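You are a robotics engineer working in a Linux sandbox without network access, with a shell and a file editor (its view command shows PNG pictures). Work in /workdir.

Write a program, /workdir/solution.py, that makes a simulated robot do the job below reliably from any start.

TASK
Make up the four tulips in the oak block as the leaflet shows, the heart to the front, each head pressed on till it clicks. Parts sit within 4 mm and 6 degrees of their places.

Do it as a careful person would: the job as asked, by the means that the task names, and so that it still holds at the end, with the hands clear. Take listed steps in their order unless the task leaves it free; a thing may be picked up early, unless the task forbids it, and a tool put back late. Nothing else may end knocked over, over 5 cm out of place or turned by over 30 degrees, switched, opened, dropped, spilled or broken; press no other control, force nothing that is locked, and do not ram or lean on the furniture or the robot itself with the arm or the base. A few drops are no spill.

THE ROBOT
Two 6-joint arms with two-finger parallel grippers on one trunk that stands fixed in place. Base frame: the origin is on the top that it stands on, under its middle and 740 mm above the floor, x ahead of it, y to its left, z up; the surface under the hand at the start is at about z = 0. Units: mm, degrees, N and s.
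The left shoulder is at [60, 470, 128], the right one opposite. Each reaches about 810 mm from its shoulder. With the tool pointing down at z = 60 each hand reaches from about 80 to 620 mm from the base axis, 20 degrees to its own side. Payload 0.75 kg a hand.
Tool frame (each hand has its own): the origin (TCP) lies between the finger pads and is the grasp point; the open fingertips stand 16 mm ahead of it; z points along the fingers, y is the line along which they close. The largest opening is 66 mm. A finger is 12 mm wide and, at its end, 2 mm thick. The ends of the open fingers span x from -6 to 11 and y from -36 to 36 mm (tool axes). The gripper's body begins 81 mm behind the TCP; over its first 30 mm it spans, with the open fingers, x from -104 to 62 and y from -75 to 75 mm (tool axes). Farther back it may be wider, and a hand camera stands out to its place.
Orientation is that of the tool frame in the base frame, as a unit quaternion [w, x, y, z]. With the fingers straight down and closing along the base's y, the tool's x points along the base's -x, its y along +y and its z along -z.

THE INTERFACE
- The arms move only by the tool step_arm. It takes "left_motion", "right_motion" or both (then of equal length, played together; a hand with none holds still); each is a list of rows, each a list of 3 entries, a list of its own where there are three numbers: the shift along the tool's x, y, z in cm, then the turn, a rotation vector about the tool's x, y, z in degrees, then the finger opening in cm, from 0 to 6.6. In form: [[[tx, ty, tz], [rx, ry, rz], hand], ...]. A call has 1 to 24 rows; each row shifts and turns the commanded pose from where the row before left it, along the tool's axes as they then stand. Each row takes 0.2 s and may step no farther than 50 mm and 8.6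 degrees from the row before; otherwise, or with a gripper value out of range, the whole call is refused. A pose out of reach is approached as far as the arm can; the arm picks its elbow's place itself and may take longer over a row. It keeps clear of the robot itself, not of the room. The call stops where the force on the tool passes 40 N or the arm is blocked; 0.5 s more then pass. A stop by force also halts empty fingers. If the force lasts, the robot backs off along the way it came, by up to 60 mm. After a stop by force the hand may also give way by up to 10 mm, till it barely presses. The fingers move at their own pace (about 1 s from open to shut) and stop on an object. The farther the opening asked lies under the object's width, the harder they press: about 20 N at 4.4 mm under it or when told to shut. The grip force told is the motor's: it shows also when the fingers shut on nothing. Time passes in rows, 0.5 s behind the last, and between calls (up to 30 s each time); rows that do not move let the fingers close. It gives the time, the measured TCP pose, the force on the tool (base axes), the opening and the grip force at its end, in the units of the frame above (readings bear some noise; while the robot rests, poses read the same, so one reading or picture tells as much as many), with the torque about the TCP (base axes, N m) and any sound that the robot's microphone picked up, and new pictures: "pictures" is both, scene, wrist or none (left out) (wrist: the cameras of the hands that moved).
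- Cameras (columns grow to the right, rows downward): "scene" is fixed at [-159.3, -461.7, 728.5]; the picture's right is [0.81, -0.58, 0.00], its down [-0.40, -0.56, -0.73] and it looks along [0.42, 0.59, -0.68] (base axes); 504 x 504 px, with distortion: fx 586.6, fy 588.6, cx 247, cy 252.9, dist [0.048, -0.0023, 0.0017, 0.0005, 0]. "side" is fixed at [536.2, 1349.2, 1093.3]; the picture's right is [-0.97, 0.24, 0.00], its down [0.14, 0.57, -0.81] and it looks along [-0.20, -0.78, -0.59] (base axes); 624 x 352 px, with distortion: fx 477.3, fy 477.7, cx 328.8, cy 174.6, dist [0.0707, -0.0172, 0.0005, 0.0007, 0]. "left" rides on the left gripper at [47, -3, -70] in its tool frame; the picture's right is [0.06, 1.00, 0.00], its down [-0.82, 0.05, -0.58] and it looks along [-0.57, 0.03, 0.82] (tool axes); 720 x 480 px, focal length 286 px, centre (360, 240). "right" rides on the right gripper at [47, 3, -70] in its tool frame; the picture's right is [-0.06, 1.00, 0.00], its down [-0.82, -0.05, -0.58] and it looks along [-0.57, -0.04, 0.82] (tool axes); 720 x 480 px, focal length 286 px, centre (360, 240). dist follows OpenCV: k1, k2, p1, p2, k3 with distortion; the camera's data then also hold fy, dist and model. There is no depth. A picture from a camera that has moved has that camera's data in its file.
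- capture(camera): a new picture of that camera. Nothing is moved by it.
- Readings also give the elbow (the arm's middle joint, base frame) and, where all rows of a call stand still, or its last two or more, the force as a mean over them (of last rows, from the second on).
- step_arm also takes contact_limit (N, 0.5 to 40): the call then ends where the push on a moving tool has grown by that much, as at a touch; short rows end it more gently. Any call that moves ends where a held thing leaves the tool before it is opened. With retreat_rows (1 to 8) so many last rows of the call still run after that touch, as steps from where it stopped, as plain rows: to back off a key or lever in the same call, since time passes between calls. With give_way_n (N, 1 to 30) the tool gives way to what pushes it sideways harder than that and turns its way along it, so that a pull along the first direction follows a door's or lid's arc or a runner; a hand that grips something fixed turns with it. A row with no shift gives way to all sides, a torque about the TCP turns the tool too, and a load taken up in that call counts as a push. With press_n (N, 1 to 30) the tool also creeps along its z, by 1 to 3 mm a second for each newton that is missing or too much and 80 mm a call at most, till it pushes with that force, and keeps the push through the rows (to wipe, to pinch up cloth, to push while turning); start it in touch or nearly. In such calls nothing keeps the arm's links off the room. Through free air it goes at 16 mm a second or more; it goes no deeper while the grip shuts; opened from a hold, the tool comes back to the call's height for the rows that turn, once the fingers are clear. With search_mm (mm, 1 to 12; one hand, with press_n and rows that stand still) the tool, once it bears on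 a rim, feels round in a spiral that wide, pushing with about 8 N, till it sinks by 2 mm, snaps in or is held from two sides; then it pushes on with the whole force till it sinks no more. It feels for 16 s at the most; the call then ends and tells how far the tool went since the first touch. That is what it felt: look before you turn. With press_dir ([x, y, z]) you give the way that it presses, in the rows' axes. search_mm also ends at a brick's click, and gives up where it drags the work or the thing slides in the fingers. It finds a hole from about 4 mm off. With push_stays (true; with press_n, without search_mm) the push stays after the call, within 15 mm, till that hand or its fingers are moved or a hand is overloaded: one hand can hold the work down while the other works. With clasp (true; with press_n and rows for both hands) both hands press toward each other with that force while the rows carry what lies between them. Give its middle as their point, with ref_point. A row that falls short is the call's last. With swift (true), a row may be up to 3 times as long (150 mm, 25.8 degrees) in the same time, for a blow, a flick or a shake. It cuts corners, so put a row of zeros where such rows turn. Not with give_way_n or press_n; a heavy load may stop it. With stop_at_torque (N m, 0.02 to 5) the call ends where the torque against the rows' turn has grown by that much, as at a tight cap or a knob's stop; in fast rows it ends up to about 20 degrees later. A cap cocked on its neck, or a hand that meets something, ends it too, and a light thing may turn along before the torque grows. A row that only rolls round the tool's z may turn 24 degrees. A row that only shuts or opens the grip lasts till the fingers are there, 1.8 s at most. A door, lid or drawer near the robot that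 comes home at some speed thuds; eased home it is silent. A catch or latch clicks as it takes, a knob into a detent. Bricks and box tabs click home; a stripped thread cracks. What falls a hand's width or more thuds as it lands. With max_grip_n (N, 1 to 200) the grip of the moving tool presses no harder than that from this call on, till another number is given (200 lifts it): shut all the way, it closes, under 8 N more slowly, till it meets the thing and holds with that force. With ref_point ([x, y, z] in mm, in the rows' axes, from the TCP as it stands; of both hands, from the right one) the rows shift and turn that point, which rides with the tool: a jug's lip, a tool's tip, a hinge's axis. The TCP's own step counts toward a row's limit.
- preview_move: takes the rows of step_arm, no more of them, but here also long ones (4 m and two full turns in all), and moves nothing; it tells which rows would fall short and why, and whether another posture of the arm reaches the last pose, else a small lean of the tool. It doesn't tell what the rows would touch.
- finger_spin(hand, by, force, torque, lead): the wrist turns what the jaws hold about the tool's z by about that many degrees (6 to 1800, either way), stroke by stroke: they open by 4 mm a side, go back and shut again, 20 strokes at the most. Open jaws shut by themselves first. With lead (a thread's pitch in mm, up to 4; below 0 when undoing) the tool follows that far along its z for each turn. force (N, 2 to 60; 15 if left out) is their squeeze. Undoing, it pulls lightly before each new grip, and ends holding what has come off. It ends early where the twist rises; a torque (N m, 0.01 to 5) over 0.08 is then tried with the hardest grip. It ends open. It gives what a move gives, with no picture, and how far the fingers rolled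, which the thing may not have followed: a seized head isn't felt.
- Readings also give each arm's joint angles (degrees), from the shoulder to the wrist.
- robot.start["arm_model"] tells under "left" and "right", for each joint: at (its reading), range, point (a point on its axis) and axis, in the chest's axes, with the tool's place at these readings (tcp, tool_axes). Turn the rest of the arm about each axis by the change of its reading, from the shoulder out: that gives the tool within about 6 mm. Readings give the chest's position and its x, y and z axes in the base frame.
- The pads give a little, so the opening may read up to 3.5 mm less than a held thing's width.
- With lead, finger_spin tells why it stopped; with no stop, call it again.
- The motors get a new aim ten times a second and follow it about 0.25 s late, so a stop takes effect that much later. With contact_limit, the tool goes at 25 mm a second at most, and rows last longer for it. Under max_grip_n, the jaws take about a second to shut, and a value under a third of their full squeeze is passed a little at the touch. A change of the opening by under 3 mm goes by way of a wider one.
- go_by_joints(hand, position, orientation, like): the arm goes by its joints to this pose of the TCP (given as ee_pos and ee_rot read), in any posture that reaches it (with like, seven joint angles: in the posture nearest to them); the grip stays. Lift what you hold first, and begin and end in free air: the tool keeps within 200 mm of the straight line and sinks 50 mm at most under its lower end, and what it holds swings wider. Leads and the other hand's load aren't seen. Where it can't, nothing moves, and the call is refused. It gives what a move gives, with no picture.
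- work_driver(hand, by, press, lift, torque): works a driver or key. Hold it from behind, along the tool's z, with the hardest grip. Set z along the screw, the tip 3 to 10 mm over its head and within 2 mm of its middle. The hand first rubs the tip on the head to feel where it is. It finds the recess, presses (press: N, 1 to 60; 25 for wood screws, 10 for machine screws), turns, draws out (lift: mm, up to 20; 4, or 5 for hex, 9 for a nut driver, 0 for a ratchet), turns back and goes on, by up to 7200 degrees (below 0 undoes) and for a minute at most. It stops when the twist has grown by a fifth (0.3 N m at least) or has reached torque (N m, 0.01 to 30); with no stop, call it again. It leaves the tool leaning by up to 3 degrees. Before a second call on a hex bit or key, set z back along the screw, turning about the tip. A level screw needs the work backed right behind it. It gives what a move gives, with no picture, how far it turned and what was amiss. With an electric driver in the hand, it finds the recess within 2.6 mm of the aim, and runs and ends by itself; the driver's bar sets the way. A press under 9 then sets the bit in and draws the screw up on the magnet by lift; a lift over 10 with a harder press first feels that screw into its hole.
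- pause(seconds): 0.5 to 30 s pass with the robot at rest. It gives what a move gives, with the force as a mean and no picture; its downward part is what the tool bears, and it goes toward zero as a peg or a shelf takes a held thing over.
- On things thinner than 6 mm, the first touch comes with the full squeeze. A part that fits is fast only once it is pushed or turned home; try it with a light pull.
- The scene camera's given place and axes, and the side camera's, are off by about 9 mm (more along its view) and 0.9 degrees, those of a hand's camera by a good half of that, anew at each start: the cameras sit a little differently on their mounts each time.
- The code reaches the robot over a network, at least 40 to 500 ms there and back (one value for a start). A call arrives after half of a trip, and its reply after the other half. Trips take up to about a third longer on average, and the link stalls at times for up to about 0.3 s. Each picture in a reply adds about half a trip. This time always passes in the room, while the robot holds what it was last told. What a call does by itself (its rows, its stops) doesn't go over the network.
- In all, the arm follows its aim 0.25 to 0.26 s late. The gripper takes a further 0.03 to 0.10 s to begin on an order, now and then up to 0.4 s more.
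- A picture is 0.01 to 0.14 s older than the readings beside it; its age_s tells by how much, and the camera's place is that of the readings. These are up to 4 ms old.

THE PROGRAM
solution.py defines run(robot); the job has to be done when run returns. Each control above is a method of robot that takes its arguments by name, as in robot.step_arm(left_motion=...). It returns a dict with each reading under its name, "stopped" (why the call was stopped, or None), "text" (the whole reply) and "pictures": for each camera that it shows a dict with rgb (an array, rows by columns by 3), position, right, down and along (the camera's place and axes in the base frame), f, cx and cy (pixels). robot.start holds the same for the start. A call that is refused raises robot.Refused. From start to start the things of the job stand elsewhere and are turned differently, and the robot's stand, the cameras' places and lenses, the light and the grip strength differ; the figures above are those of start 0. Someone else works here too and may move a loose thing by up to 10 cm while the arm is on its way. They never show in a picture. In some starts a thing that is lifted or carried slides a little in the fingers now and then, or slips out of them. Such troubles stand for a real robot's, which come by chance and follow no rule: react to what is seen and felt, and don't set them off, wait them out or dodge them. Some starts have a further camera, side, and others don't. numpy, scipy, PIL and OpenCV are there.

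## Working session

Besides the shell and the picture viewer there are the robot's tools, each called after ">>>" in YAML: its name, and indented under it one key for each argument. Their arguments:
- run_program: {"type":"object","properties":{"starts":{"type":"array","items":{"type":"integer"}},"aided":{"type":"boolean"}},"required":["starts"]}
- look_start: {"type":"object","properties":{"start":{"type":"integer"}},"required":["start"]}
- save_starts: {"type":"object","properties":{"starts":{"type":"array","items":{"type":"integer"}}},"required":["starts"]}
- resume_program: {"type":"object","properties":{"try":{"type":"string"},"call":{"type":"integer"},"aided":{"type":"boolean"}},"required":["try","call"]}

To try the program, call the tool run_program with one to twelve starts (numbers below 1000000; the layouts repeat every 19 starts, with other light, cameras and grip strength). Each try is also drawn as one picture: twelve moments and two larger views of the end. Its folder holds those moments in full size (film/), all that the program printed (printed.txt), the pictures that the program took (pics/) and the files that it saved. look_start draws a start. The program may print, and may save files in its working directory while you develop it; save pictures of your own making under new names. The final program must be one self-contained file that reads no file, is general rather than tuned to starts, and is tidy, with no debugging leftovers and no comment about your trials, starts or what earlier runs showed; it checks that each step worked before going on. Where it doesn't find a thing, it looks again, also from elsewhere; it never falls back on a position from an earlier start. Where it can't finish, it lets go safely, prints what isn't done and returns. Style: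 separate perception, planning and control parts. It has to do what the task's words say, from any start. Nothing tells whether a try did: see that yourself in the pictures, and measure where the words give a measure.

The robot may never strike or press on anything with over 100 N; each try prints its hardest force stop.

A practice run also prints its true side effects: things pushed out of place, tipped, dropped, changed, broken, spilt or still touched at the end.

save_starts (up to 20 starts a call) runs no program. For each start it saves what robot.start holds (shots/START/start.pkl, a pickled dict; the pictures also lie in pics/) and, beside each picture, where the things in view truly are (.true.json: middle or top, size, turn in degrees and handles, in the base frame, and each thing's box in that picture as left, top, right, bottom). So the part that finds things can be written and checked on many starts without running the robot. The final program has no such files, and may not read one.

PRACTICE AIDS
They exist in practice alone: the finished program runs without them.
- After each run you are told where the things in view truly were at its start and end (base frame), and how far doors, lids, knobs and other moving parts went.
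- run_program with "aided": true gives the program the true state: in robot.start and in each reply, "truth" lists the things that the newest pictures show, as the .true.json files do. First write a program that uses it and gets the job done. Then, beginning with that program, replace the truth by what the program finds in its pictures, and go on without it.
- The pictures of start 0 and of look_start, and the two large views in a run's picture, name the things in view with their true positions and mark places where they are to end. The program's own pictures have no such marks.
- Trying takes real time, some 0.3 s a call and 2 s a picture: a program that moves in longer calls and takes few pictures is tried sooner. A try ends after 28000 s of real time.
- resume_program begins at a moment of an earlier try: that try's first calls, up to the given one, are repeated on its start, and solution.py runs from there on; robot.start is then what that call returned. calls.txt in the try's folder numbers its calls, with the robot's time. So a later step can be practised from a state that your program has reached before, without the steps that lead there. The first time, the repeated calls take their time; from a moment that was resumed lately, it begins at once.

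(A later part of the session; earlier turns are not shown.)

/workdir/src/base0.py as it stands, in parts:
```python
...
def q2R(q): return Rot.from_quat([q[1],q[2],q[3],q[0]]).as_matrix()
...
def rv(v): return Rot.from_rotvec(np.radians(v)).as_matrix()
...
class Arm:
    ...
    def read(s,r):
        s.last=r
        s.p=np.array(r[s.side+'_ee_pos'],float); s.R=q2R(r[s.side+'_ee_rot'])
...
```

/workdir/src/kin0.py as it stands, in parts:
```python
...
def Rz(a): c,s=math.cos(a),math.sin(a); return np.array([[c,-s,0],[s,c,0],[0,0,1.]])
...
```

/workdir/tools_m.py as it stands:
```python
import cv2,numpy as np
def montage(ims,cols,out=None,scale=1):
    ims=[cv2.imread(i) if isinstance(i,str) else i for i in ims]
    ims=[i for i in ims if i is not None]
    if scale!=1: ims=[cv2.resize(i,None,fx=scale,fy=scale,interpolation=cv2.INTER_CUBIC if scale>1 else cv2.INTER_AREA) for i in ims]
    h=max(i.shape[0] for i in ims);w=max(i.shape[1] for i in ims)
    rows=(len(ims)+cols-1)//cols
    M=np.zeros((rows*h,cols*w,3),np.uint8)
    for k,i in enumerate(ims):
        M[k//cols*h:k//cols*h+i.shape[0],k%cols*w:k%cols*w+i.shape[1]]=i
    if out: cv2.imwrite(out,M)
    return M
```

>>> run_program:
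  starts: [2,6,12,13]
  aided: true

```text
start 2: the program ran to its end; ended at 61 s after 32 calls; force stops 0; side effects: none; picture: runs/006_start2/film.png
truly, at the start (base frame, mm): oak block middle [358.0, 13.0, 22.0], turned -71.0 degrees; short stem middle [254.0, 223.0, 21.0], turned -109.0 degrees; tulip leaf middle [414.0, -188.0, 17.0], turned -96.0 degrees; longest stem middle [281.0, 298.0, 21.0], turned -109.0 degrees; tulip leaf middle [434.0, -245.0, 51.0], turned -91.0 degrees; long stem middle [294.0, 336.0, 21.0], turned -109.0 degrees; tulip leaf middle [500.0, -180.0, 51.0], turned -91.0 degrees; shortest stem middle [268.0, 260.0, 21.0], turned -109.0 degrees; tulip leaf middle [499.0, -246.0, 51.0], turned -91.0 degrees; pink tulip head middle [288.0, -243.0, 39.0], turned 89.0 degrees; white tulip head middle [355.0, -177.0, 39.0], turned 89.0 degrees; yellow tulip head middle [289.0, -177.0, 39.0], turned 89.0 degrees; red tulip head middle [354.0, -243.0, 39.0], turned 89.0 degrees; peg board middle [388.0, -211.0, 13.0], turned -91.0 degrees; leaflet middle [595.0, 119.0, 133.0], turned -89.0 degrees; stem rest middle [272.0, 281.0, 12.0], turned -109.0 degrees
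truly, at the end (base frame, mm): oak block middle [358.0, 13.0, 22.0], turned -71.0 degrees; short stem middle [254.0, 223.0, 21.0], turned -109.0 degrees; tulip leaf middle [414.0, -188.0, 17.0], turned -96.0 degrees; longest stem middle [281.0, 298.0, 21.0], turned -109.0 degrees; tulip leaf middle [434.0, -245.0, 51.0], turned -91.0 degrees; long stem middle [294.0, 336.0, 21.0], turned -109.0 degrees; tulip leaf middle [500.0, -180.0, 51.0], turned -91.0 degrees; shortest stem middle [268.0, 260.0, 21.0], turned -109.0 degrees; tulip leaf middle [499.0, -246.0, 51.0], turned -91.0 degrees; pink tulip head middle [288.0, -243.0, 39.0], turned 89.0 degrees; white tulip head middle [355.0, -177.0, 39.0], turned 89.0 degrees; yellow tulip head middle [289.0, -177.0, 39.0], turned 89.0 degrees; red tulip head middle [354.0, -243.0, 39.0], turned 89.0 degrees; folded pink t-shirt middle [315.0, -470.0, 30.0], turned -89.0 degrees; stem rest middle [272.0, 281.0, 12.0], turned -109.0 degrees; folded pink t-shirt middle [323.0, -467.0, 10.0], turned -91.0 degrees
37.4 cmd [378.52 129.38 187.71] err [ 1.58 -2.28 -8.51] rerr [ 0.84  0.93 -0.29] F [11.4, -6.5, 0.5] w 66.2 0.1 q [32.4, 11.7, 0.0, 93.0, 40.5, 65.6, -81.7] None
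100 60 left t 39.0 cmd [392.35 207.78 152.31] err [ 0.35 -1.68  6.39] rerr [-0.33 -1.2  -0.06] F [0.7, -1.3, 3.6] w 66.2 0.0 q [14.5, 10.8, 0.0, 109.9, 65.7, 71.2, -116.8] None
70 60 left t 40.7 cmd [290.35 198.86 152.31] err [ 1.85 -1.46 -0.61] rerr [-0.23 -0.2  -0.73] F [8.3, -3.6, -0.8] w 66.2 0.0 q [32.0, -17.4, 0.0, 144.6, 91.6, 32.9, -113.7] None
70 40 left t 42.3 cmd [322.82 109.65 174.86] err [-3.32  1.75  3.24] rerr [-0.94 -0.1   0.43] F [-6.2, 6.0, -2.9] w 66.2 0.1 q [47.7, -4.4, 0.0, 114.3, 26.0, 34.1, -38.7] None
70 20 left t 43.8 cmd [343.67  52.37 184.82] err [-2.87  2.23  3.98] rerr [-0.68 -0.5  -0.09] F [-5.8, 8.5, -3.5] w 66.2 0.1 q [53.7, 14.7, 0.0, 80.5, 6.2, 64.8, -18.1] None
40 20 left t 45.5 cmd [325.91  39.93 184.82] err [-1.71  3.27  3.98] rerr [-0.37 -0.23 -0.21] F [-5.2, 10.9, -5.1] w 66.2 0.1 q [61.0, 15.4, 0.0, 79.3, -7.5, 66.2, 22.6] None
40 40 left t 47.0 cmd [279.21  79.11 174.86] err [ 0.09 -0.61 -5.56] rerr [0.79 0.34 0.31] F [3.8, -10.2, 0.8] w 66.2 0.1 q [68.7, -1.2, 0.0, 111.7, -30.3, 38.2, 47.7] None
40 60 left t 48.6 cmd [206.49 140.13 152.31] err [ 1.21 -2.63 -1.91] rerr [0.42 0.07 0.53] F [0.5, -8.5, -1.3] w 66.2 0.0 q [86.3, -14.0, 0.0, 141.4, -86.0, 39.2, 112.8] None
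40 50 left t 49.9 cmd [203.29 142.81 200.01] err [-0.39 -0.51 -7.91] rerr [ 1.11 -1.13 -0.5 ] F [-0.9, -1.1, -7.0] w 66.2 0.0 q [84.1, -20.1, 0.0, 131.6, -53.9, 42.1, 76.0] None
10 50 left t 51.6 cmd [201.76  40.55 175.01] err [-1.76  3.45  4.29] rerr [-0.14 -0.65 -0.42] F [0.5, 9.6, -1.5] w 66.2 0.1 q [91.7, 11.3, 0.0, 99.1, -54.1, 70.7, 101.0] None
10 30 left t 53.1 cmd [280.63  26.64 190.73] err [-2.73  1.96  4.27] rerr [-0.43 -1.19 -0.31] F [-2.6, 11.4, -3.2] w 66.2 0.0 q [74.6, 16.0, 0.0, 80.5, -29.4, 71.2, 70.9] None
10 10 left t 54.7 cmd [341.45  15.92 189.96] err [-2.05  0.98  3.64] rerr [-0.23 -0.81 -0.03] F [-7.0, 13.0, -6.3] w 66.2 0.1 q [61.5, 32.3, 0.0, 50.1, -8.4, 90.7, 50.8] None
skip -30 0 None
skip 0 -15 None
skip 50 -20 None
50 30 left t 57.9 cmd [298.08  82.56 205.83] err [-0.98 -0.36 -6.43] rerr [1.19 0.12 0.1 ] F [5.6, -10.2, 2.8] w 66.2 0.0 q [61.2, 0.9, 0.0, 99.2, -7.6, 51.8, -25.7] None
50 30 left t 60.8 cmd [299.91  84.09 205.83] err [-0.41 -0.99 -6.33] rerr [ 0.87 -0.13 -0.27] F [4.9, -9.7, 2.1] w 66.2 0.0 q [60.7, 0.7, 0.0, 99.6, -7.2, 51.0, 53.2] None
skip 0 0 None

start 6: the program ran to its end; ended at 73 s after 40 calls; force stops 0; side effects: none; picture: runs/006_start6/film.png
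truly, at the start (base frame, mm): oak block middle [311.0, 37.0, 22.0], turned 25.0 degrees; short stem middle [381.0, 200.0, 21.0], turned -82.0 degrees; tulip leaf middle [274.0, -173.0, 51.0], turned -83.0 degrees; longest stem middle [370.0, 279.0, 21.0], turned -82.0 degrees; tulip leaf middle [282.0, -239.0, 51.0], turned -83.0 degrees; long stem middle [365.0, 319.0, 21.0], turned -82.0 degrees; tulip leaf middle [322.0, -171.0, 18.0], turned -129.0 degrees; shortest stem middle [375.0, 239.0, 21.0], turned -82.0 degrees; tulip leaf middle [347.0, -230.0, 51.0], turned -83.0 degrees; pink tulip head middle [138.0, -256.0, 39.0], turned 97.0 degrees; white tulip head middle [195.0, -182.0, 39.0], turned 97.0 degrees; yellow tulip head middle [129.0, -190.0, 39.0], turned 97.0 degrees; red tulip head middle [203.0, -248.0, 39.0], turned 97.0 degrees; leaflet middle [613.0, 68.0, 133.0], turned -94.0 degrees; peg board middle [232.0, -211.0, 13.0], turned -83.0 degrees; stem rest middle [370.0, 259.0, 12.0], turned -82.0 degrees
truly, at the end (base frame, mm): oak block middle [311.0, 37.0, 22.0], turned 25.0 degrees; short stem middle [381.0, 200.0, 21.0], turned -82.0 degrees; tulip leaf middle [274.0, -173.0, 51.0], turned -83.0 degrees; longest stem middle [370.0, 279.0, 21.0], turned -82.0 degrees; tulip leaf middle [282.0, -239.0, 51.0], turned -83.0 degrees; long stem middle [365.0, 319.0, 21.0], turned -82.0 degrees; tulip leaf middle [322.0, -171.0, 18.0], turned -129.0 degrees; shortest stem middle [375.0, 239.0, 21.0], turned -82.0 degrees; tulip leaf middle [347.0, -230.0, 51.0], turned -83.0 degrees; pink tulip head middle [138.0, -256.0, 39.0], turned 97.0 degrees; white tulip head middle [195.0, -182.0, 39.0], turned 97.0 degrees; yellow tulip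 head middle [129.0, -190.0, 39.0], turned 97.0 degrees; red tulip head middle [203.0, -248.0, 39.0], turned 97.0 degrees; folded pink t-shirt middle [315.0, -520.0, 30.0], turned -89.0 degrees; folded pink t-shirt middle [323.0, -517.0, 10.0], turned -91.0 degrees; peg board middle [232.0, -211.0, 13.0], turned -83.0 degrees
120.3] None
70 60 left t 49.2 cmd [243.35 222.86 152.31] err [ 3.85 -0.96  2.19] rerr [-0.61 -0.37 -0.58] F [7.6, -3.2, 0.0] w 66.1 0.0 q [33.2, -29.6, 0.0, 153.1, 87.3, 31.9, -107.6] None
70 40 left t 50.6 cmd [275.82 133.65 174.86] err [-2.62  3.55  2.04] rerr [-1.17 -0.3   0.23] F [-5.1, 6.7, -2.7] w 66.1 0.1 q [51.2, -13.5, 0.0, 124.3, 23.6, 31.8, -34.4] None
70 20 left t 52.0 cmd [296.67  76.37 184.82] err [-1.07  3.13  3.18] rerr [-0.87 -0.31  0.2 ] F [-4.5, 8.3, -3.9] w 66.1 0.0 q [56.9, 5.9, 0.0, 92.9, 5.2, 61.0, -14.6] None
40 20 left t 53.6 cmd [278.91  63.93 184.82] err [-0.61  3.27  3.68] rerr [-0.62 -0.12  0.  ] F [-4.6, 10.2, -2.8] w 66.1 0.0 q [65.1, 7.2, 0.0, 91.0, -9.2, 63.3, 27.9] None
40 40 left t 55.0 cmd [232.21 103.11 174.86] err [ 1.09  0.89 -2.46] rerr [0.74 0.02 0.83] F [2.3, -10.0, 0.6] w 66.1 0.0 q [75.5, -8.2, 0.0, 119.1, -35.3, 41.4, 57.2] None
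40 60 left t 56.4 cmd [159.49 164.13 152.31] err [ 0.61 -1.53 -0.91] rerr [ 0.19 -0.12  0.58] F [0.2, -8.1, -1.1] w 66.1 0.1 q [99.7, -18.6, 0.0, 145.5, -79.1, 50.1, 114.6] None
40 50 left t 57.8 cmd [156.29 166.81 200.01] err [-2.19  1.29 -5.51] rerr [ 0.49 -1.07  0.02] F [-0.3, -0.8, -6.7] w 66.1 0.1 q [97.1, -25.6, 0.0, 135.7, -55.1, 52.9, 84.9] None
10 50 left t 59.4 cmd [154.76  64.55 175.01] err [-0.86  3.45  1.59] rerr [-0.5  -0.62 -0.72] F [1.9, 8.5, -1.3] w 66.1 0.1 q [98.8, 7.9, 0.0, 104.4, -53.3, 74.6, 106.8] None
10 30 left t 60.8 cmd [233.63  50.64 190.73] err [-2.63  3.16  2.37] rerr [-0.59 -1.03 -0.11] F [-2.1, 10.6, -3.2] w 66.1 0.0 q [80.0, 9.3, 0.0, 90.3, -30.6, 71.1, 77.7] None
10 10 left t 62.1 cmd [294.45  39.92 189.96] err [-2.15  1.58  3.34] rerr [-0.34 -0.8  -0.04] F [-4.7, 11.8, -5.2] w 66.1 0.0 q [65.1, 21.2, 0.0, 68.1, -8.8, 84.3, 55.5] None
-30 0 left t 64.2 cmd [318.62  41.4  190.66] err [-1.62  1.1   3.84] rerr [-0.24 -0.42 -0.57] F [-9.5, 14.8, -5.8] w 66.1 0.1 q [59.1, 29.4, 0.0, 54.0, -0.2, 96.1, 88.4] None
skip 0 -15 None
skip 50 -20 None
50 30 left t 68.2 cmd [251.08 106.56 205.83] err [-0.68 -0.76 -3.33] rerr [ 0.85 -0.03  0.15] F [2.7, -9.9, 2.1] w 66.1 0.0 q [66.6, -7.1, 0.0, 107.9, -11.1, 51.5, -18.6] None
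50 30 left t 71.0 cmd [252.91 108.09 205.83] err [-0.71 -0.29 -4.13] rerr [ 0.62 -0.2  -0.18] F [3.4, -6.3, -1.0] w 66.1 0.1 q [66.1, -7.5, 0.0, 108.6, -10.7, 50.7, 60.4] None
0 0 left t 73.0 cmd [305.91  37.   269.44] err [-2.61  2.3   5.86] rerr [-0.34 -0.23 -0.46] F [-7.8, 13.1, -7.7] w 66.1 0.1 q [60.5, 38.3, 0.0, 22.0, 0.0, 119.3, 60.1] None

start 12: the program ran to its end; ended at 74 s after 43 calls; force stops 0; side effects: none; picture: runs/006_start12/film.png
truly, at the start (base frame, mm): oak block middle [309.0, 5.0, 22.0], turned -100.0 degrees; short stem middle [192.0, 180.0, 21.0], turned -73.0 degrees; tulip leaf middle [301.0, -238.0, 51.0], turned -72.0 degrees; longest stem middle [169.0, 256.0, 21.0], turned -73.0 degrees; tulip leaf middle [322.0, -300.0, 51.0], turned -72.0 degrees; long stem middle [158.0, 295.0, 21.0], turned -73.0 degrees; tulip leaf middle [363.0, -217.0, 51.0], turned -72.0 degrees; shortest stem middle [181.0, 218.0, 21.0], turned -73.0 degrees; tulip leaf middle [384.0, -279.0, 51.0], turned -72.0 degrees; pink tulip head middle [184.0, -346.0, 39.0], turned 109.0 degrees; white tulip head middle [225.0, -262.0, 39.0], turned 109.0 degrees; yellow tulip head middle [163.0, -283.0, 39.0], turned 109.0 degrees; red tulip head middle [248.0, -305.0, 39.0], turned -68.0 degrees; leaflet middle [561.0, 67.0, 133.0], turned -87.0 degrees; stem rest middle [172.0, 237.0, 12.0], turned -73.0 degrees; peg board middle [267.0, -283.0, 13.0], turned -71.0 degrees
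truly, at the end (base frame, mm): oak block middle [309.0, 5.0, 22.0], turned -100.0 degrees; short stem middle [192.0, 180.0, 21.0], turned -73.0 degrees; tulip leaf middle [301.0, -238.0, 51.0], turned -72.0 degrees; longest stem middle [169.0, 256.0, 21.0], turned -73.0 degrees; tulip leaf middle [322.0, -300.0, 51.0], turned -72.0 degrees; long stem middle [158.0, 295.0, 21.0], turned -73.0 degrees; tulip leaf middle [363.0, -217.0, 51.0], turned -72.0 degrees; shortest stem middle [181.0, 218.0, 21.0], turned -73.0 degrees; tulip leaf middle [384.0, -279.0, 51.0], turned -72.0 degrees; pink tulip head middle [184.0, -346.0, 39.0], turned 109.0 degrees; white tulip head middle [225.0, -262.0, 39.0], turned 109.0 degrees; yellow tulip head middle [163.0, -283.0, 39.0], turned 109.0 degrees; red tulip head middle [248.0, -305.0, 39.0], turned -68.0 degrees; stem rest middle [172.0, 237.0, 12.0], turned -73.0 degrees; folded pink t-shirt middle [265.0, -520.0, 30.0], turned -89.0 degrees; peg board middle [267.0, -283.0, 13.0], turned -71.0 degrees
60 left t 51.7 cmd [343.35 199.78 152.31] err [ 0.15 -0.98  7.09] rerr [-0.55 -1.12 -0.29] F [2.3, -0.8, 3.5] w 65.7 0.1 q [17.8, 3.6, 0.0, 119.9, 68.1, 67.9, -118.4] None
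70 60 left t 53.2 cmd [241.35 190.86 152.31] err [ 2.25 -1.16  2.39] rerr [-0.33 -0.25 -0.62] F [6.5, -4.9, 0.8] w 65.7 0.2 q [42.8, -25.4, 0.0, 150.1, 94.5, 23.9, -109.7] None
70 40 left t 54.6 cmd [273.82 101.65 174.86] err [-1.72  4.75  2.54] rerr [-1.01 -0.14  0.1 ] F [-5.3, 7.8, -2.3] w 65.7 0.0 q [55.1, -9.0, 0.0, 119.5, 19.5, 30.9, -27.9] None
70 20 left t 55.9 cmd [294.67  44.37 184.82] err [-1.37  3.63  4.18] rerr [-0.52 -0.01  0.17] F [-4.9, 10.2, -4.8] w 65.7 0.1 q [59.5, 10.9, 0.0, 85.8, 4.2, 63.2, -11.7] None
40 20 left t 57.5 cmd [276.91  31.93 184.82] err [-1.31  3.57  4.08] rerr [-0.35 -0.24 -0.31] F [-3.8, 12.1, -4.9] w 65.7 0.1 q [67.3, 12.6, 0.0, 83.5, -9.8, 65.9, 29.5] None
40 40 left t 58.7 cmd [230.21  71.11 174.86] err [ 1.49 -1.31 -3.06] rerr [0.72 0.37 0.51] F [2.9, -9.9, 1.0] w 65.7 0.1 q [77.1, -2.3, 0.0, 112.5, -35.0, 42.6, 57.8] None
40 60 left t 60.0 cmd [157.49 132.13 152.31] err [ 0.71 -2.73 -0.41] rerr [0.18 0.16 0.52] F [-1.1, -9.5, -2.1] w 65.7 0.0 q [98.6, -12.2, 0.0, 139.5, -79.9, 48.9, 114.9] None
40 50 left t 61.1 cmd [154.29 134.81 200.01] err [-0.89  1.29 -5.41] rerr [ 0.55 -0.88 -0.25] F [0.1, -0.3, -6.3] w 65.7 0.0 q [96.1, -19.1, 0.0, 130.4, -55.5, 51.3, 85.0] None
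10 50 left t 62.6 cmd [152.76  32.55 175.01] err [-0.56  4.05  3.69] rerr [-0.17 -0.39 -0.57] F [1.1, 10.5, -2.9] w 65.7 0.1 q [98.3, 13.2, 0.0, 96.3, -52.5, 76.0, 104.0] None
10 30 left t 63.9 cmd [231.63  18.64 190.73] err [-2.03  3.16  4.37] rerr [-0.31 -0.69 -0.16] F [-1.6, 12.3, -4.4] w 65.7 0.2 q [80.8, 15.4, 0.0, 81.2, -29.9, 74.4, 76.6] None
10 10 left t 65.2 cmd [292.45   7.92 189.96] err [-2.05  2.28  4.24] rerr [-0.35 -0.57  0.3 ] F [-6.6, 15.0, -6.2] w 65.7 0.0 q [66.8, 28.0, 0.0, 57.0, -8.6, 88.9, 56.7] None
-30 0 left t 67.1 cmd [316.62   9.4  190.66] err [-1.22  1.7   4.54] rerr [-0.24 -0.42 -0.45] F [-10.4, 18.7, -9.0] w 65.7 0.0 q [61.0, 37.9, 0.0, 39.3, -0.2, 102.4, 90.4] None
skip 0 -15 None
skip 50 -20 None
50 30 left t 71.0 cmd [249.08  74.56 205.83] err [-0.28 -1.46 -3.23] rerr [0.69 0.28 0.06] F [4.9, -11.9, 3.5] w 65.7 0.0 q [68.8, -1.6, 0.0, 101.8, -11.8, 52.6, -16.3] None
50 30 left t 73.9 cmd [250.91  76.09 205.83] err [-0.41 -0.49 -4.43] rerr [ 0.75  0.01 -0.2 ] F [3.5, -8.6, 0.9] w 65.7 0.0 q [68.4, -2.0, 0.0, 102.4, -11.7, 52.1, 63.0] None
skip 0 0 None

start 13: the program ran to its end; ended at 77 s after 40 calls; force stops 0; side effects: none; picture: runs/006_start13/film.png
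truly, at the start (base frame, mm): oak block middle [269.0, -37.0, 22.0], turned -168.0 degrees; short stem middle [336.0, 191.0, 21.0], turned -99.0 degrees; tulip leaf middle [297.0, -232.0, 16.0], turned -68.0 degrees; longest stem middle [349.0, 270.0, 21.0], turned -99.0 degrees; tulip leaf middle [306.0, -293.0, 15.0], turned -46.0 degrees; long stem middle [356.0, 309.0, 21.0], turned -99.0 degrees; tulip leaf middle [378.0, -217.0, 51.0], turned -90.0 degrees; shortest stem middle [342.0, 230.0, 21.0], turned -99.0 degrees; tulip leaf middle [379.0, -283.0, 51.0], turned -90.0 degrees; pink tulip head middle [167.0, -283.0, 39.0], turned 91.0 degrees; white tulip head middle [233.0, -217.0, 39.0], turned 91.0 degrees; yellow tulip head middle [167.0, -217.0, 39.0], turned 91.0 degrees; red tulip head middle [233.0, -283.0, 39.0], turned 91.0 degrees; leaflet middle [562.0, 15.0, 133.0], turned -94.0 degrees; peg board middle [266.0, -249.0, 13.0], turned -89.0 degrees; stem rest middle [343.0, 251.0, 12.0], turned -99.0 degrees
truly, at the end (base frame, mm): oak block middle [269.0, -37.0, 22.0], turned -168.0 degrees; short stem middle [336.0, 191.0, 21.0], turned -99.0 degrees; tulip leaf middle [297.0, -232.0, 16.0], turned -68.0 degrees; longest stem middle [349.0, 270.0, 21.0], turned -99.0 degrees; tulip leaf middle [306.0, -293.0, 15.0], turned -46.0 degrees; long stem middle [356.0, 309.0, 21.0], turned -99.0 degrees; tulip leaf middle [378.0, -217.0, 51.0], turned -90.0 degrees; shortest stem middle [342.0, 230.0, 21.0], turned -99.0 degrees; tulip leaf middle [379.0, -283.0, 51.0], turned -90.0 degrees; pink tulip head middle [167.0, -283.0, 39.0], turned 91.0 degrees; white tulip head middle [233.0, -217.0, 39.0], turned 91.0 degrees; yellow tulip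 head middle [167.0, -217.0, 39.0], turned 91.0 degrees; red tulip head middle [233.0, -283.0, 39.0], turned 91.0 degrees; stem rest middle [343.0, 251.0, 12.0], turned -99.0 degrees; folded pink t-shirt middle [265.0, -520.0, 30.0], turned -89.0 degrees; folded pink t-shirt middle [273.0, -517.0, 10.0], turned -91.0 degrees
 66.0 0.0 q [46.8, 4.3, 0.0, 102.4, 38.5, 55.0, -71.2] None
100 60 left t 54.8 cmd [303.35 157.78 152.31] err [-0.45 -1.28  1.29] rerr [ 0.17 -0.47 -0.51] F [5.1, -3.2, 0.2] w 66.0 0.1 q [27.7, 0.9, 0.0, 124.3, 72.3, 59.8, -116.1] None
70 60 left t 56.7 cmd [201.35 148.86 152.31] err [ 1.65 -1.26  0.09] rerr [ 0.12 -1.12 -0.46] F [6.0, -7.3, -1.5] w 66.0 0.1 q [62.5, -23.1, 0.0, 149.0, 133.0, 8.8, -138.3] None
70 40 left t 58.2 cmd [233.82  59.65 174.86] err [-29.92  77.85 -16.36] rerr [-16.76  -6.54   0.08] F [-3.4, 6.6, -1.5] w 66.0 0.0 q [64.0, -22.2, 0.0, 145.3, 101.3, 4.8, -104.7] None
70 20 left t 59.2 cmd [254.67   2.37 184.82] err [-50.77 134.63 -26.32] rerr [-35.1  -13.24  -0.11] F [-4.4, 6.5, -0.9] w 66.0 0.1 q [64.0, -22.1, 0.0, 144.9, 92.2, 4.8, -95.8] None
40 20 left t 61.0 cmd [236.91 -10.07 184.82] err [-48.61 136.27 -21.42] rerr [-34.66 -13.55  -0.55] F [-0.2, 8.4, -1.6] w 66.0 0.1 q [78.9, -20.5, 0.0, 141.2, 107.4, -18.3, -75.4] None
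40 40 left t 62.6 cmd [190.21  29.11 174.86] err [-40.51 116.29 -47.56] rerr [-35.23 -12.59   0.26] F [-0.8, -1.4, 5.1] w 66.0 0.2 q [100.5, -8.1, 0.0, 155.2, 63.4, -55.7, -11.7] None
40 60 left t 64.1 cmd [117.49  90.13 152.31] err [-23.19  89.47 -85.31] rerr [-36.44 -13.36   1.05] F [11.3, 0.9, 30.5] w 66.0 0.1 q [125.8, 32.1, 0.0, 151.8, 82.8, -95.0, 22.3] None
40 50 left t 65.4 cmd [114.29  92.81 200.01] err [ -39.49  113.39 -109.91] rerr [-35.06 -14.2   -0.34] F [-2.3, -4.1, -9.1] w 66.0 0.0 q [135.6, 13.5, 0.0, 158.6, 89.3, -84.5, 8.7] None
10 50 left t 67.1 cmd [112.76  -9.45 175.01] err [-42.16 122.25 -44.71] rerr [-34.88 -13.53  -0.62] F [3.8, 7.0, 2.4] w 66.0 0.1 q [120.8, 11.7, 0.0, 127.3, 103.4, -81.1, -9.0] None
10 30 left t 68.8 cmd [191.63 -23.36 190.73] err [-49.53 135.36 -29.93] rerr [-33.98 -13.64   0.05] F [-3.3, -10.1, -2.7] w 66.0 0.1 q [101.3, -9.5, 0.0, 133.0, 107.7, -52.3, -33.5] None
10 10 left t 70.2 cmd [252.45 -34.08 189.96] err [-53.65 143.48 -17.46] rerr [-32.85 -13.23  -0.81] F [0.7, -1.0, -4.4] w 66.0 0.0 q [75.6, -14.9, 0.0, 126.6, 154.1, -31.1, -94.6] None
skip -30 0 None
skip 0 -15 None
skip 50 -20 None
50 30 left t 73.4 cmd [209.08  32.56 205.83] err [-49.48 135.54 -59.63] rerr [-34.29 -13.02   0.01] F [1.8, -9.1, 0.0] w 66.0 0.0 q [87.9, -26.9, 0.0, 157.1, 65.9, -29.1, -77.5] None
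50 30 left t 76.3 cmd [210.91  34.09 205.83] err [-49.61 135.21 -59.33] rerr [-33.98 -13.46  -0.28] F [0.6, -6.4, -3.6] w 66.0 0.0 q [87.3, -27.2, 0.0, 157.3, 65.3, -28.7, 2.1] None
skip 0 0 None
```

```bash
cd /workdir; ls runs; df -h . | tail -1
```

```text
002_start14
003_start0
004_start0
005_start0
006_start12
006_start13
006_start2
006_start6
/dev/vda        252G  1.8G   80G   3% /
```

```bash
cd /workdir; cat > tmp/common.py <<'E'
exec(open('/workdir/src/base0.py').read()); exec(open('/workdir/src/kin0.py').read())
import cv2,json,glob,sys
sys.path.insert(0,'/workdir')
from tools_m import montage
class Cam:
    def __init__(s,p):
        s.rgb=p['rgb']; s.o=np.array(p['position'],float); s.R=np.column_stack([p['right'],p['down'],p['along']]); s.R=Rot.from_matrix(s.R).as_matrix(); s.f=p['f']; s.c=np.array([p['cx'],p['cy']])
    def proj(s,X):
        Y=(np.asarray(X,float)-s.o)@s.R
        return Y[...,:2]/Y[...,2:]*s.f+s.c
def truth(r,name):
    for t in r.get('truth',[]):
        if t['name']==name: return t
E
cat > tmp/a2.py <<'E'
exec(open('tmp/common.py').read())
ims=[]
for st in (2,6,12):
  L=pickle.load(open(f'runs/006_start{st}/log.pkl','rb'))
  b=truth(L[0],'oak block'); Rb=Rz(math.radians(b['yaw'])); c=np.array([*b['centre'][:2],44])
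  V=[r for r in L[1:] if r['pictures']]
  for r in V[1::9][:4]:
    cam=Cam(r['pictures'][r['side']]); im=cam.rgb[...,::-1].copy()
    P=cam.proj(c+np.array([[110,40,0],[-110,40,0],[-110,-40,0],[110,-40,0]])@Rb.T)
    cv2.polylines(im,[P.astype(np.int32)],True,(255,0,0),1)
    for p in cam.proj(c+np.array([[x,0,0] for x in(-81,-27,27,81)])@Rb.T): cv2.circle(im,tuple(p.astype(int)),3,(255,0,0))
    ims.append(im[:300])
montage(ims,3,'tmp/a.png',0.8)
E
python3 tmp/a2.py
```

```text
(no output)
```

View /workdir/tmp/a.png

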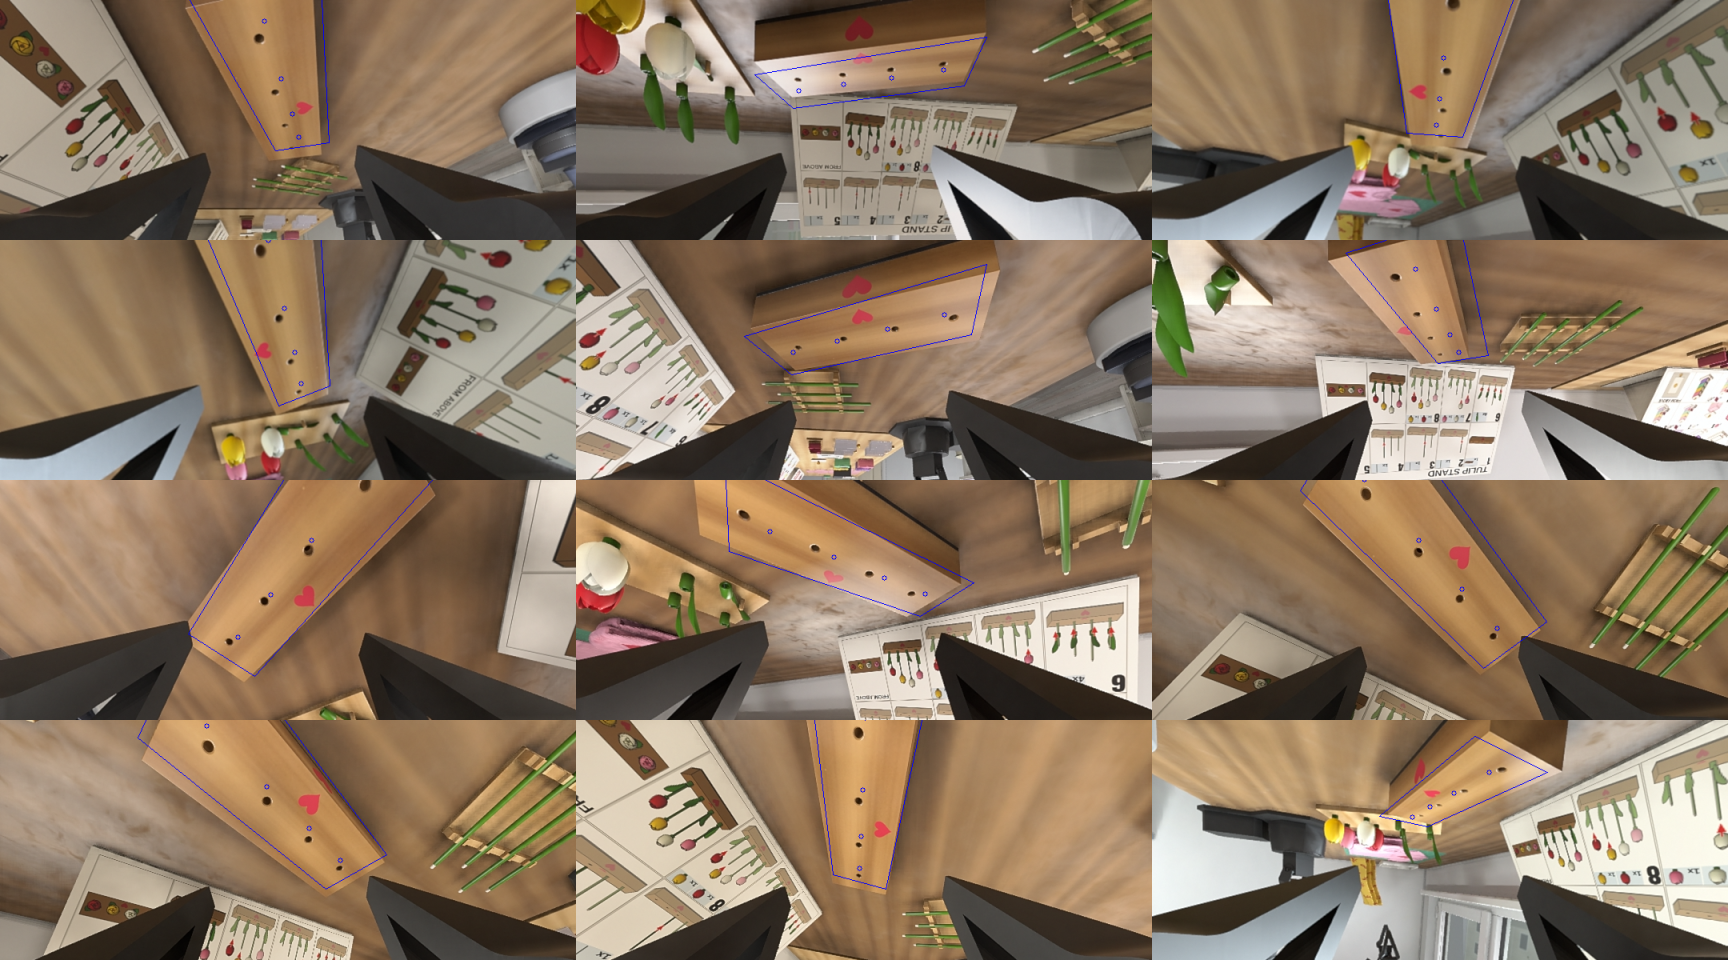

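```bash
cd /workdir; cat > tmp/blockfit.py <<'E'
exec(open('tmp/common.py').read())
from scipy.optimize import least_squares
from scipy.ndimage import map_coordinates
import copy
def blobs(rgb):
    g=cv2.GaussianBlur(rgb[...,0].astype(np.float32),(0,0),0.7)
    cl=cv2.morphologyEx(g,cv2.MORPH_CLOSE,cv2.getStructuringElement(cv2.MORPH_ELLIPSE,(23,23)))
    bg=cv2.medianBlur(rgb,25).astype(np.float32)
    d=1-g/np.maximum(cl,1)
    n,lab,st,ce=cv2.connectedComponentsWithStats((d>0.25).astype(np.uint8))
    H=[]
    for i in range(1,n):
        x,y,w,h,a=st[i]
        if a<4 or w>30 or h>30 or x==0 or y==0: continue
        b=bg[int(ce[i,1]),int(ce[i,0])]
        if b[0]<b[2]*1.08 or b[0]<b[1] or b[0]<70: continue
        H.append(ce[i])
    f=cv2.GaussianBlur(rgb.astype(np.float32),(0,0),0.8)+8
    red=(f[...,0]-f[...,1]-1.5*(f[...,1]-f[...,2]))/f[...,0]
    n,lab,st,ce=cv2.connectedComponentsWithStats((red>0.22).astype(np.uint8))
    return np.array(H),np.array([ce[i] for i in range(1,n) if st[i,4]>15 and st[i,1]>0])
def moved(cam,x):
    c=copy.copy(cam); c.R=rv(x[:3])@cam.R; c.o=cam.o+x[3:]; return c
HOLES=np.array([[x,0,44.] for x in(-81,-27,27,81)]); HEART=np.array([0,-25.,44])
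def fitblock(cam,Rb,cb,dbg=None):
    H,Ht=blobs(cam.rgb)
    if len(H)<2 or len(Ht)<1: return None
    M=np.vstack([HOLES,HEART])@Rb.T+cb
    P=cam.proj(M); best=None
    for h in Ht:
        if np.linalg.norm(h-P[4])>55: continue
        for j in range(4):
            for b in H:
                if np.linalg.norm(b-P[j]-(h-P[4]))>25: continue
                idx=[4,j]; obs=[h,b]
                for it in range(3):
                    s=least_squares(lambda x:np.r_[(moved(cam,x).proj(M[idx])-obs).ravel()/1.,x[:3]/3.5,x[3:]/8],np.zeros(6),method='lm')
                    Q=moved(cam,s.x).proj(M); idx=[4];obs=[h]
                    for k in range(4):
                        d=np.linalg.norm(H-Q[k],axis=1)
                        if d.min()<7: idx.append(k);obs.append(H[d.argmin()])
                sc=len(idx)*10-s.cost
                if best is None or sc>best[0]: best=(sc,s.x,idx,obs)
    if best is None or len(best[2])<4: return None
    _,x,idx,obs=best
    f=cv2.GaussianBlur(cam.rgb.astype(np.float32),(0,0),0.8)
    lf=np.log(f+15)
    C=np.array([[110,40,44],[-110,40,44],[-110,-40,44],[110,-40,44.]])
    E=[]
    for k in range(4):
        a,b=C[k],C[(k+1)%4]; n=int(np.linalg.norm(b-a)/5)
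        for t in np.linspace(.04,.96,n): E.append((a+t*(b-a),(b-a)/np.linalg.norm(b-a)))
    EP=np.array([e[0] for e in E])@Rb.T+cb; ED=np.array([e[1] for e in E])@Rb.T
    for rng in(9,5,3):
        c=moved(cam,x); p=c.proj(EP); t=c.proj(EP+ED)-p; t/=np.linalg.norm(t,axis=1)[:,None]; n=t[:,::-1]*[1,-1]
        s=np.arange(-rng-1,rng+1.1,.5); S=p[:,None]+s[None,:,None]*n[:,None]
        v=np.stack([sum(map_coordinates(lf[...,ch],[S[...,1]+o*t[:,1:],S[...,0]+o*t[:,:1]],order=1,mode='nearest') for o in(-2,0,2))/3 for ch in range(3)],-1)
        g=np.linalg.norm(v[:,2:]-v[:,:-2],axis=-1); k=g[:,1:-1].argmax(1)+1; i=np.arange(len(k))
        g0,g1,g2=g[i,k-1],g[i,k],g[i,k+1]
        off=s[k+1]+.5*np.clip(.5*(g0-g2)/(g0-2*g1+g2-1e-9),-1,1)
        ok=(g1>0.03)&(p[:,0]>5)&(p[:,0]<715)&(p[:,1]>5)&(p[:,1]<300)&(v.mean(-1).min(1)>np.log(15+35))
        q=p+off[:,None]*n
        def res(x):
            c=moved(cam,x)
            return np.r_[(c.proj(M[idx])-obs).ravel()/.7,((c.proj(EP[ok])-q[ok])*n[ok]).sum(1)/.7,x[:3]/7,x[3:]/16]
        s=least_squares(res,x,loss='cauchy'); x=s.x
    r=res(x)
    if dbg is not None:
        im=cam.rgb[...,::-1].copy()
        for a in q[ok]: cv2.circle(im,tuple(np.round(a).astype(int)),1,(255,0,0))
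        for a in moved(cam,x).proj(M): cv2.circle(im,tuple(np.round(a).astype(int)),1,(0,255,0))
        dbg.append(im[:300])
    e=r[2*len(idx):-6]; inl=np.abs(e)<1.5
    return dict(x=x,cov=np.linalg.inv(s.jac.T@s.jac),pts=(M[idx],np.array(obs)),edges=(EP[ok][inl],q[ok][inl],n[ok][inl]),fit=(np.median(np.abs(e))*.7,r[:2*len(idx)]*.7),idx=idx)
if __name__=='__main__':
  out={}
  for st in (2,6,12,13):
    L=pickle.load(open(f'runs/006_start{st}/log.pkl','rb'))
    b=truth(L[0],'oak block'); Rb=Rz(math.radians(b['yaw'])); c=np.array([*b['centre'][:2],0])
    for r in [r for r in L[1:] if r['pictures']]:
        s=r['side']; cam=Cam(r['pictures'][s]); F=fitblock(cam,Rb,c)
        if F is None: continue
        p=np.array(r[s+'_ee_pos']); R=q2R(r[s+'_ee_rot']); c2=moved(cam,F['x'])
        dp=c2.o+rv(F['x'][:3])@(p-cam.o)-p
        if st==6: print(st,s,r['tag'],'rot',F['x'][:3],'tool',R.T@F['x'][:3],'dTCP',dp,'sd',np.sqrt(np.diag(F['cov'])).max().round(1),round(F['fit'][0],2))
        r2={k:v for k,v in r.items() if k!='pictures'}; cam.rgb=None
        out.setdefault((st,s),[]).append((r2,cam.__dict__,F))
  pickle.dump(out,open('tmp/cal.pkl','wb'))
E
python3 tmp/blockfit.py
```

```text
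6 right 100 20 rot [ 1.45 -1.8   1.75] tool [ 1.33 -1.14 -2.31] dTCP [1.3  4.4  2.16] sd 1.3 0.1
6 right 100 40 rot [ 0.29 -2.93  1.44] tool [ 1.39  0.26 -2.96] dTCP [2.25 3.21 0.39] sd 1.3 0.13
6 right 100 60 rot [-1.4  -3.11  0.7 ] tool [ 0.82  1.92 -2.79] dTCP [-0.33  0.56 -5.6 ] sd 2.4 0.19
6 right 70 60 rot [-2.13 -2.85  0.53] tool [ 1.24  1.03 -3.21] dTCP [-3.76 -1.86 -4.48] sd 1.5 0.12
6 right 70 40 rot [ 1.16 -2.9   1.94] tool [ 0.49 -2.09 -2.98] dTCP [-4.03  3.37  5.01] sd 1.3 0.06
6 right 70 20 rot [ 1.43 -2.19  2.14] tool [ 0.73 -2.1  -2.55] dTCP [-3.1   5.27  3.88] sd 1.8 0.05
6 right 40 20 rot [ 1.89 -1.99  2.6 ] tool [-1.05 -2.75 -2.37] dTCP [-6.7   5.37  2.94] sd 1.9 0.07
6 right 40 40 rot [ 1.44 -1.34  3.31] tool [-2.26 -2.   -2.4 ] dTCP [-10.25   7.45   2.92] sd 1.1 0.08
6 right 40 60 rot [-0.46 -0.35  3.75] tool [-2.94 -0.01 -2.4 ] dTCP [-16.46   6.81  -2.31] sd 0.9 0.15
6 right 40 50 rot [ 0.61 -1.96  3.2 ] tool [-1.89 -1.98 -2.64] dTCP [-10.36  18.52  -8.83] sd 1.3 0.18
6 right 10 50 rot [ 0.45 -0.47  3.57] tool [-2.98 -0.56 -1.98] dTCP [-14.05   8.89   1.1 ] sd 1.4 0.07
6 right 10 30 rot [ 2.12 -2.26  3.68] tool [-3.33 -2.62 -2.28] dTCP [-8.98  4.38 -2.45] sd 1.6 0.13
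6 right 10 10 rot [ 2.24 -1.95  2.35] tool [-2.28 -2.31 -1.95] dTCP [-7.98  4.87  1.79] sd 2.0 0.09
6 right 50 30 rot [ 1.74 -2.27  2.51] tool [-2.31 -1.75 -2.46] dTCP [-8.34  8.1   3.07] sd 1.9 0.06
6 right 50 30 rot [ 0.96 -1.8   2.72] tool [ 0.73 -1.9  -2.73] dTCP [-4.83  7.6   6.93] sd 1.3 0.06
6 left 0 0 rot [2.77 0.36 4.02] tool [-2.77  0.32 -4.02] dTCP [  7.81  11.29 -11.28] sd 4.5 0.06
6 left 0 0 rot [ 1.66 -0.28  3.62] tool [-1.62 -0.23 -3.64] dTCP [ 8.49  9.25 -4.17] sd 2.2 0.07
6 left 40 0 rot [1.9  0.12 3.58] tool [-1.36  1.3  -3.59] dTCP [10.82  5.71 -6.13] sd 1.9 0.07
6 left 80 0 rot [1.22 0.06 3.62] tool [-0.16  1.22 -3.62] dTCP [10.2   2.72 -6.3 ] sd 1.3 0.05
6 left 120 0 rot [1.25 0.18 3.75] tool [ 0.81  0.94 -3.75] dTCP [ 6.8   0.03 -6.51] sd 2.6 0.07
6 left 150 0 rot [1.52 0.49 3.92] tool [ 1.56  0.29 -3.92] dTCP [ 4.06 -1.44 -6.5 ] sd 3.0 0.05
6 left 100 20 rot [1.54 1.57 2.7 ] tool [ 0.82  1.2  -3.16] dTCP [ 6.61 -2.03 -7.49] sd 1.0 0.04
6 left 100 40 rot [1.31 3.15 1.53] tool [ 1.58  0.72 -3.31] dTCP [ 3.4  -5.85 -5.6 ] sd 1.2 0.07
6 left 100 60 rot [ 0.68  4.14 -0.1 ] tool [ 2.16 -0.06 -3.6 ] dTCP [  2.54 -10.57  -0.53] sd 1.3 0.09
6 left 70 60 rot [-1.41  3.45 -0.14] tool [ 1.94 -0.18 -3.17] dTCP [ 7.19 -9.01 -0.74] sd 2.2 0.1
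6 left 70 40 rot [-0.1   2.84  1.89] tool [ 0.78  0.88 -3.2 ] dTCP [ 8.22 -2.2  -6.37] sd 1.1 0.08
6 left 70 20 rot [0.42 1.26 2.95] tool [-0.09  0.83 -3.12] dTCP [10.45  2.1  -7.4 ] sd 1.0 0.09
6 left 40 20 rot [0.61 0.7  3.16] tool [-1.13  0.91 -2.96] dTCP [12.91  4.94 -5.5 ] sd 1.0 0.09
6 left 40 40 rot [-0.75  0.85  3.21] tool [-1.18  0.22 -3.19] dTCP [16.09  3.39 -3.33] sd 0.9 0.08
6 left 10 50 rot [-2.49 -0.99  2.55] tool [-0.54 -1.45 -3.36] dTCP [16.53  8.07  2.5 ] sd 2.9 0.05
6 left 10 30 rot [-0.42 -0.7   3.44] tool [-1.53 -0.78 -3.09] dTCP [14.18  8.23 -2.17] sd 1.8 0.04
6 left 10 10 rot [ 1.48 -0.49  3.74] tool [-2.22 -0.23 -3.38] dTCP [11.77  7.69 -7.47] sd 2.0 0.16
6 left -30 0 rot [ 2.13 -0.19  3.55] tool [-1.77 -1.24 -3.54] dTCP [ 5.01 10.08 -6.07] sd 2.7 0.08
6 left 50 30 rot [-0.09  1.38  3.05] tool [ 0.14  0.98 -3.2 ] dTCP [12.62 -0.51 -4.84] sd 1.3 0.05
6 left 50 30 rot [0.68 1.1  3.01] tool [-1.67  0.24 -2.81] dTCP [12.38  5.87 -7.2 ] sd 2.0 0.06
6 left 0 0 rot [2.83 0.38 4.  ] tool [-2.84  0.38 -3.99] dTCP [  8.42   9.66 -11.04] sd 4.7 0.07
```

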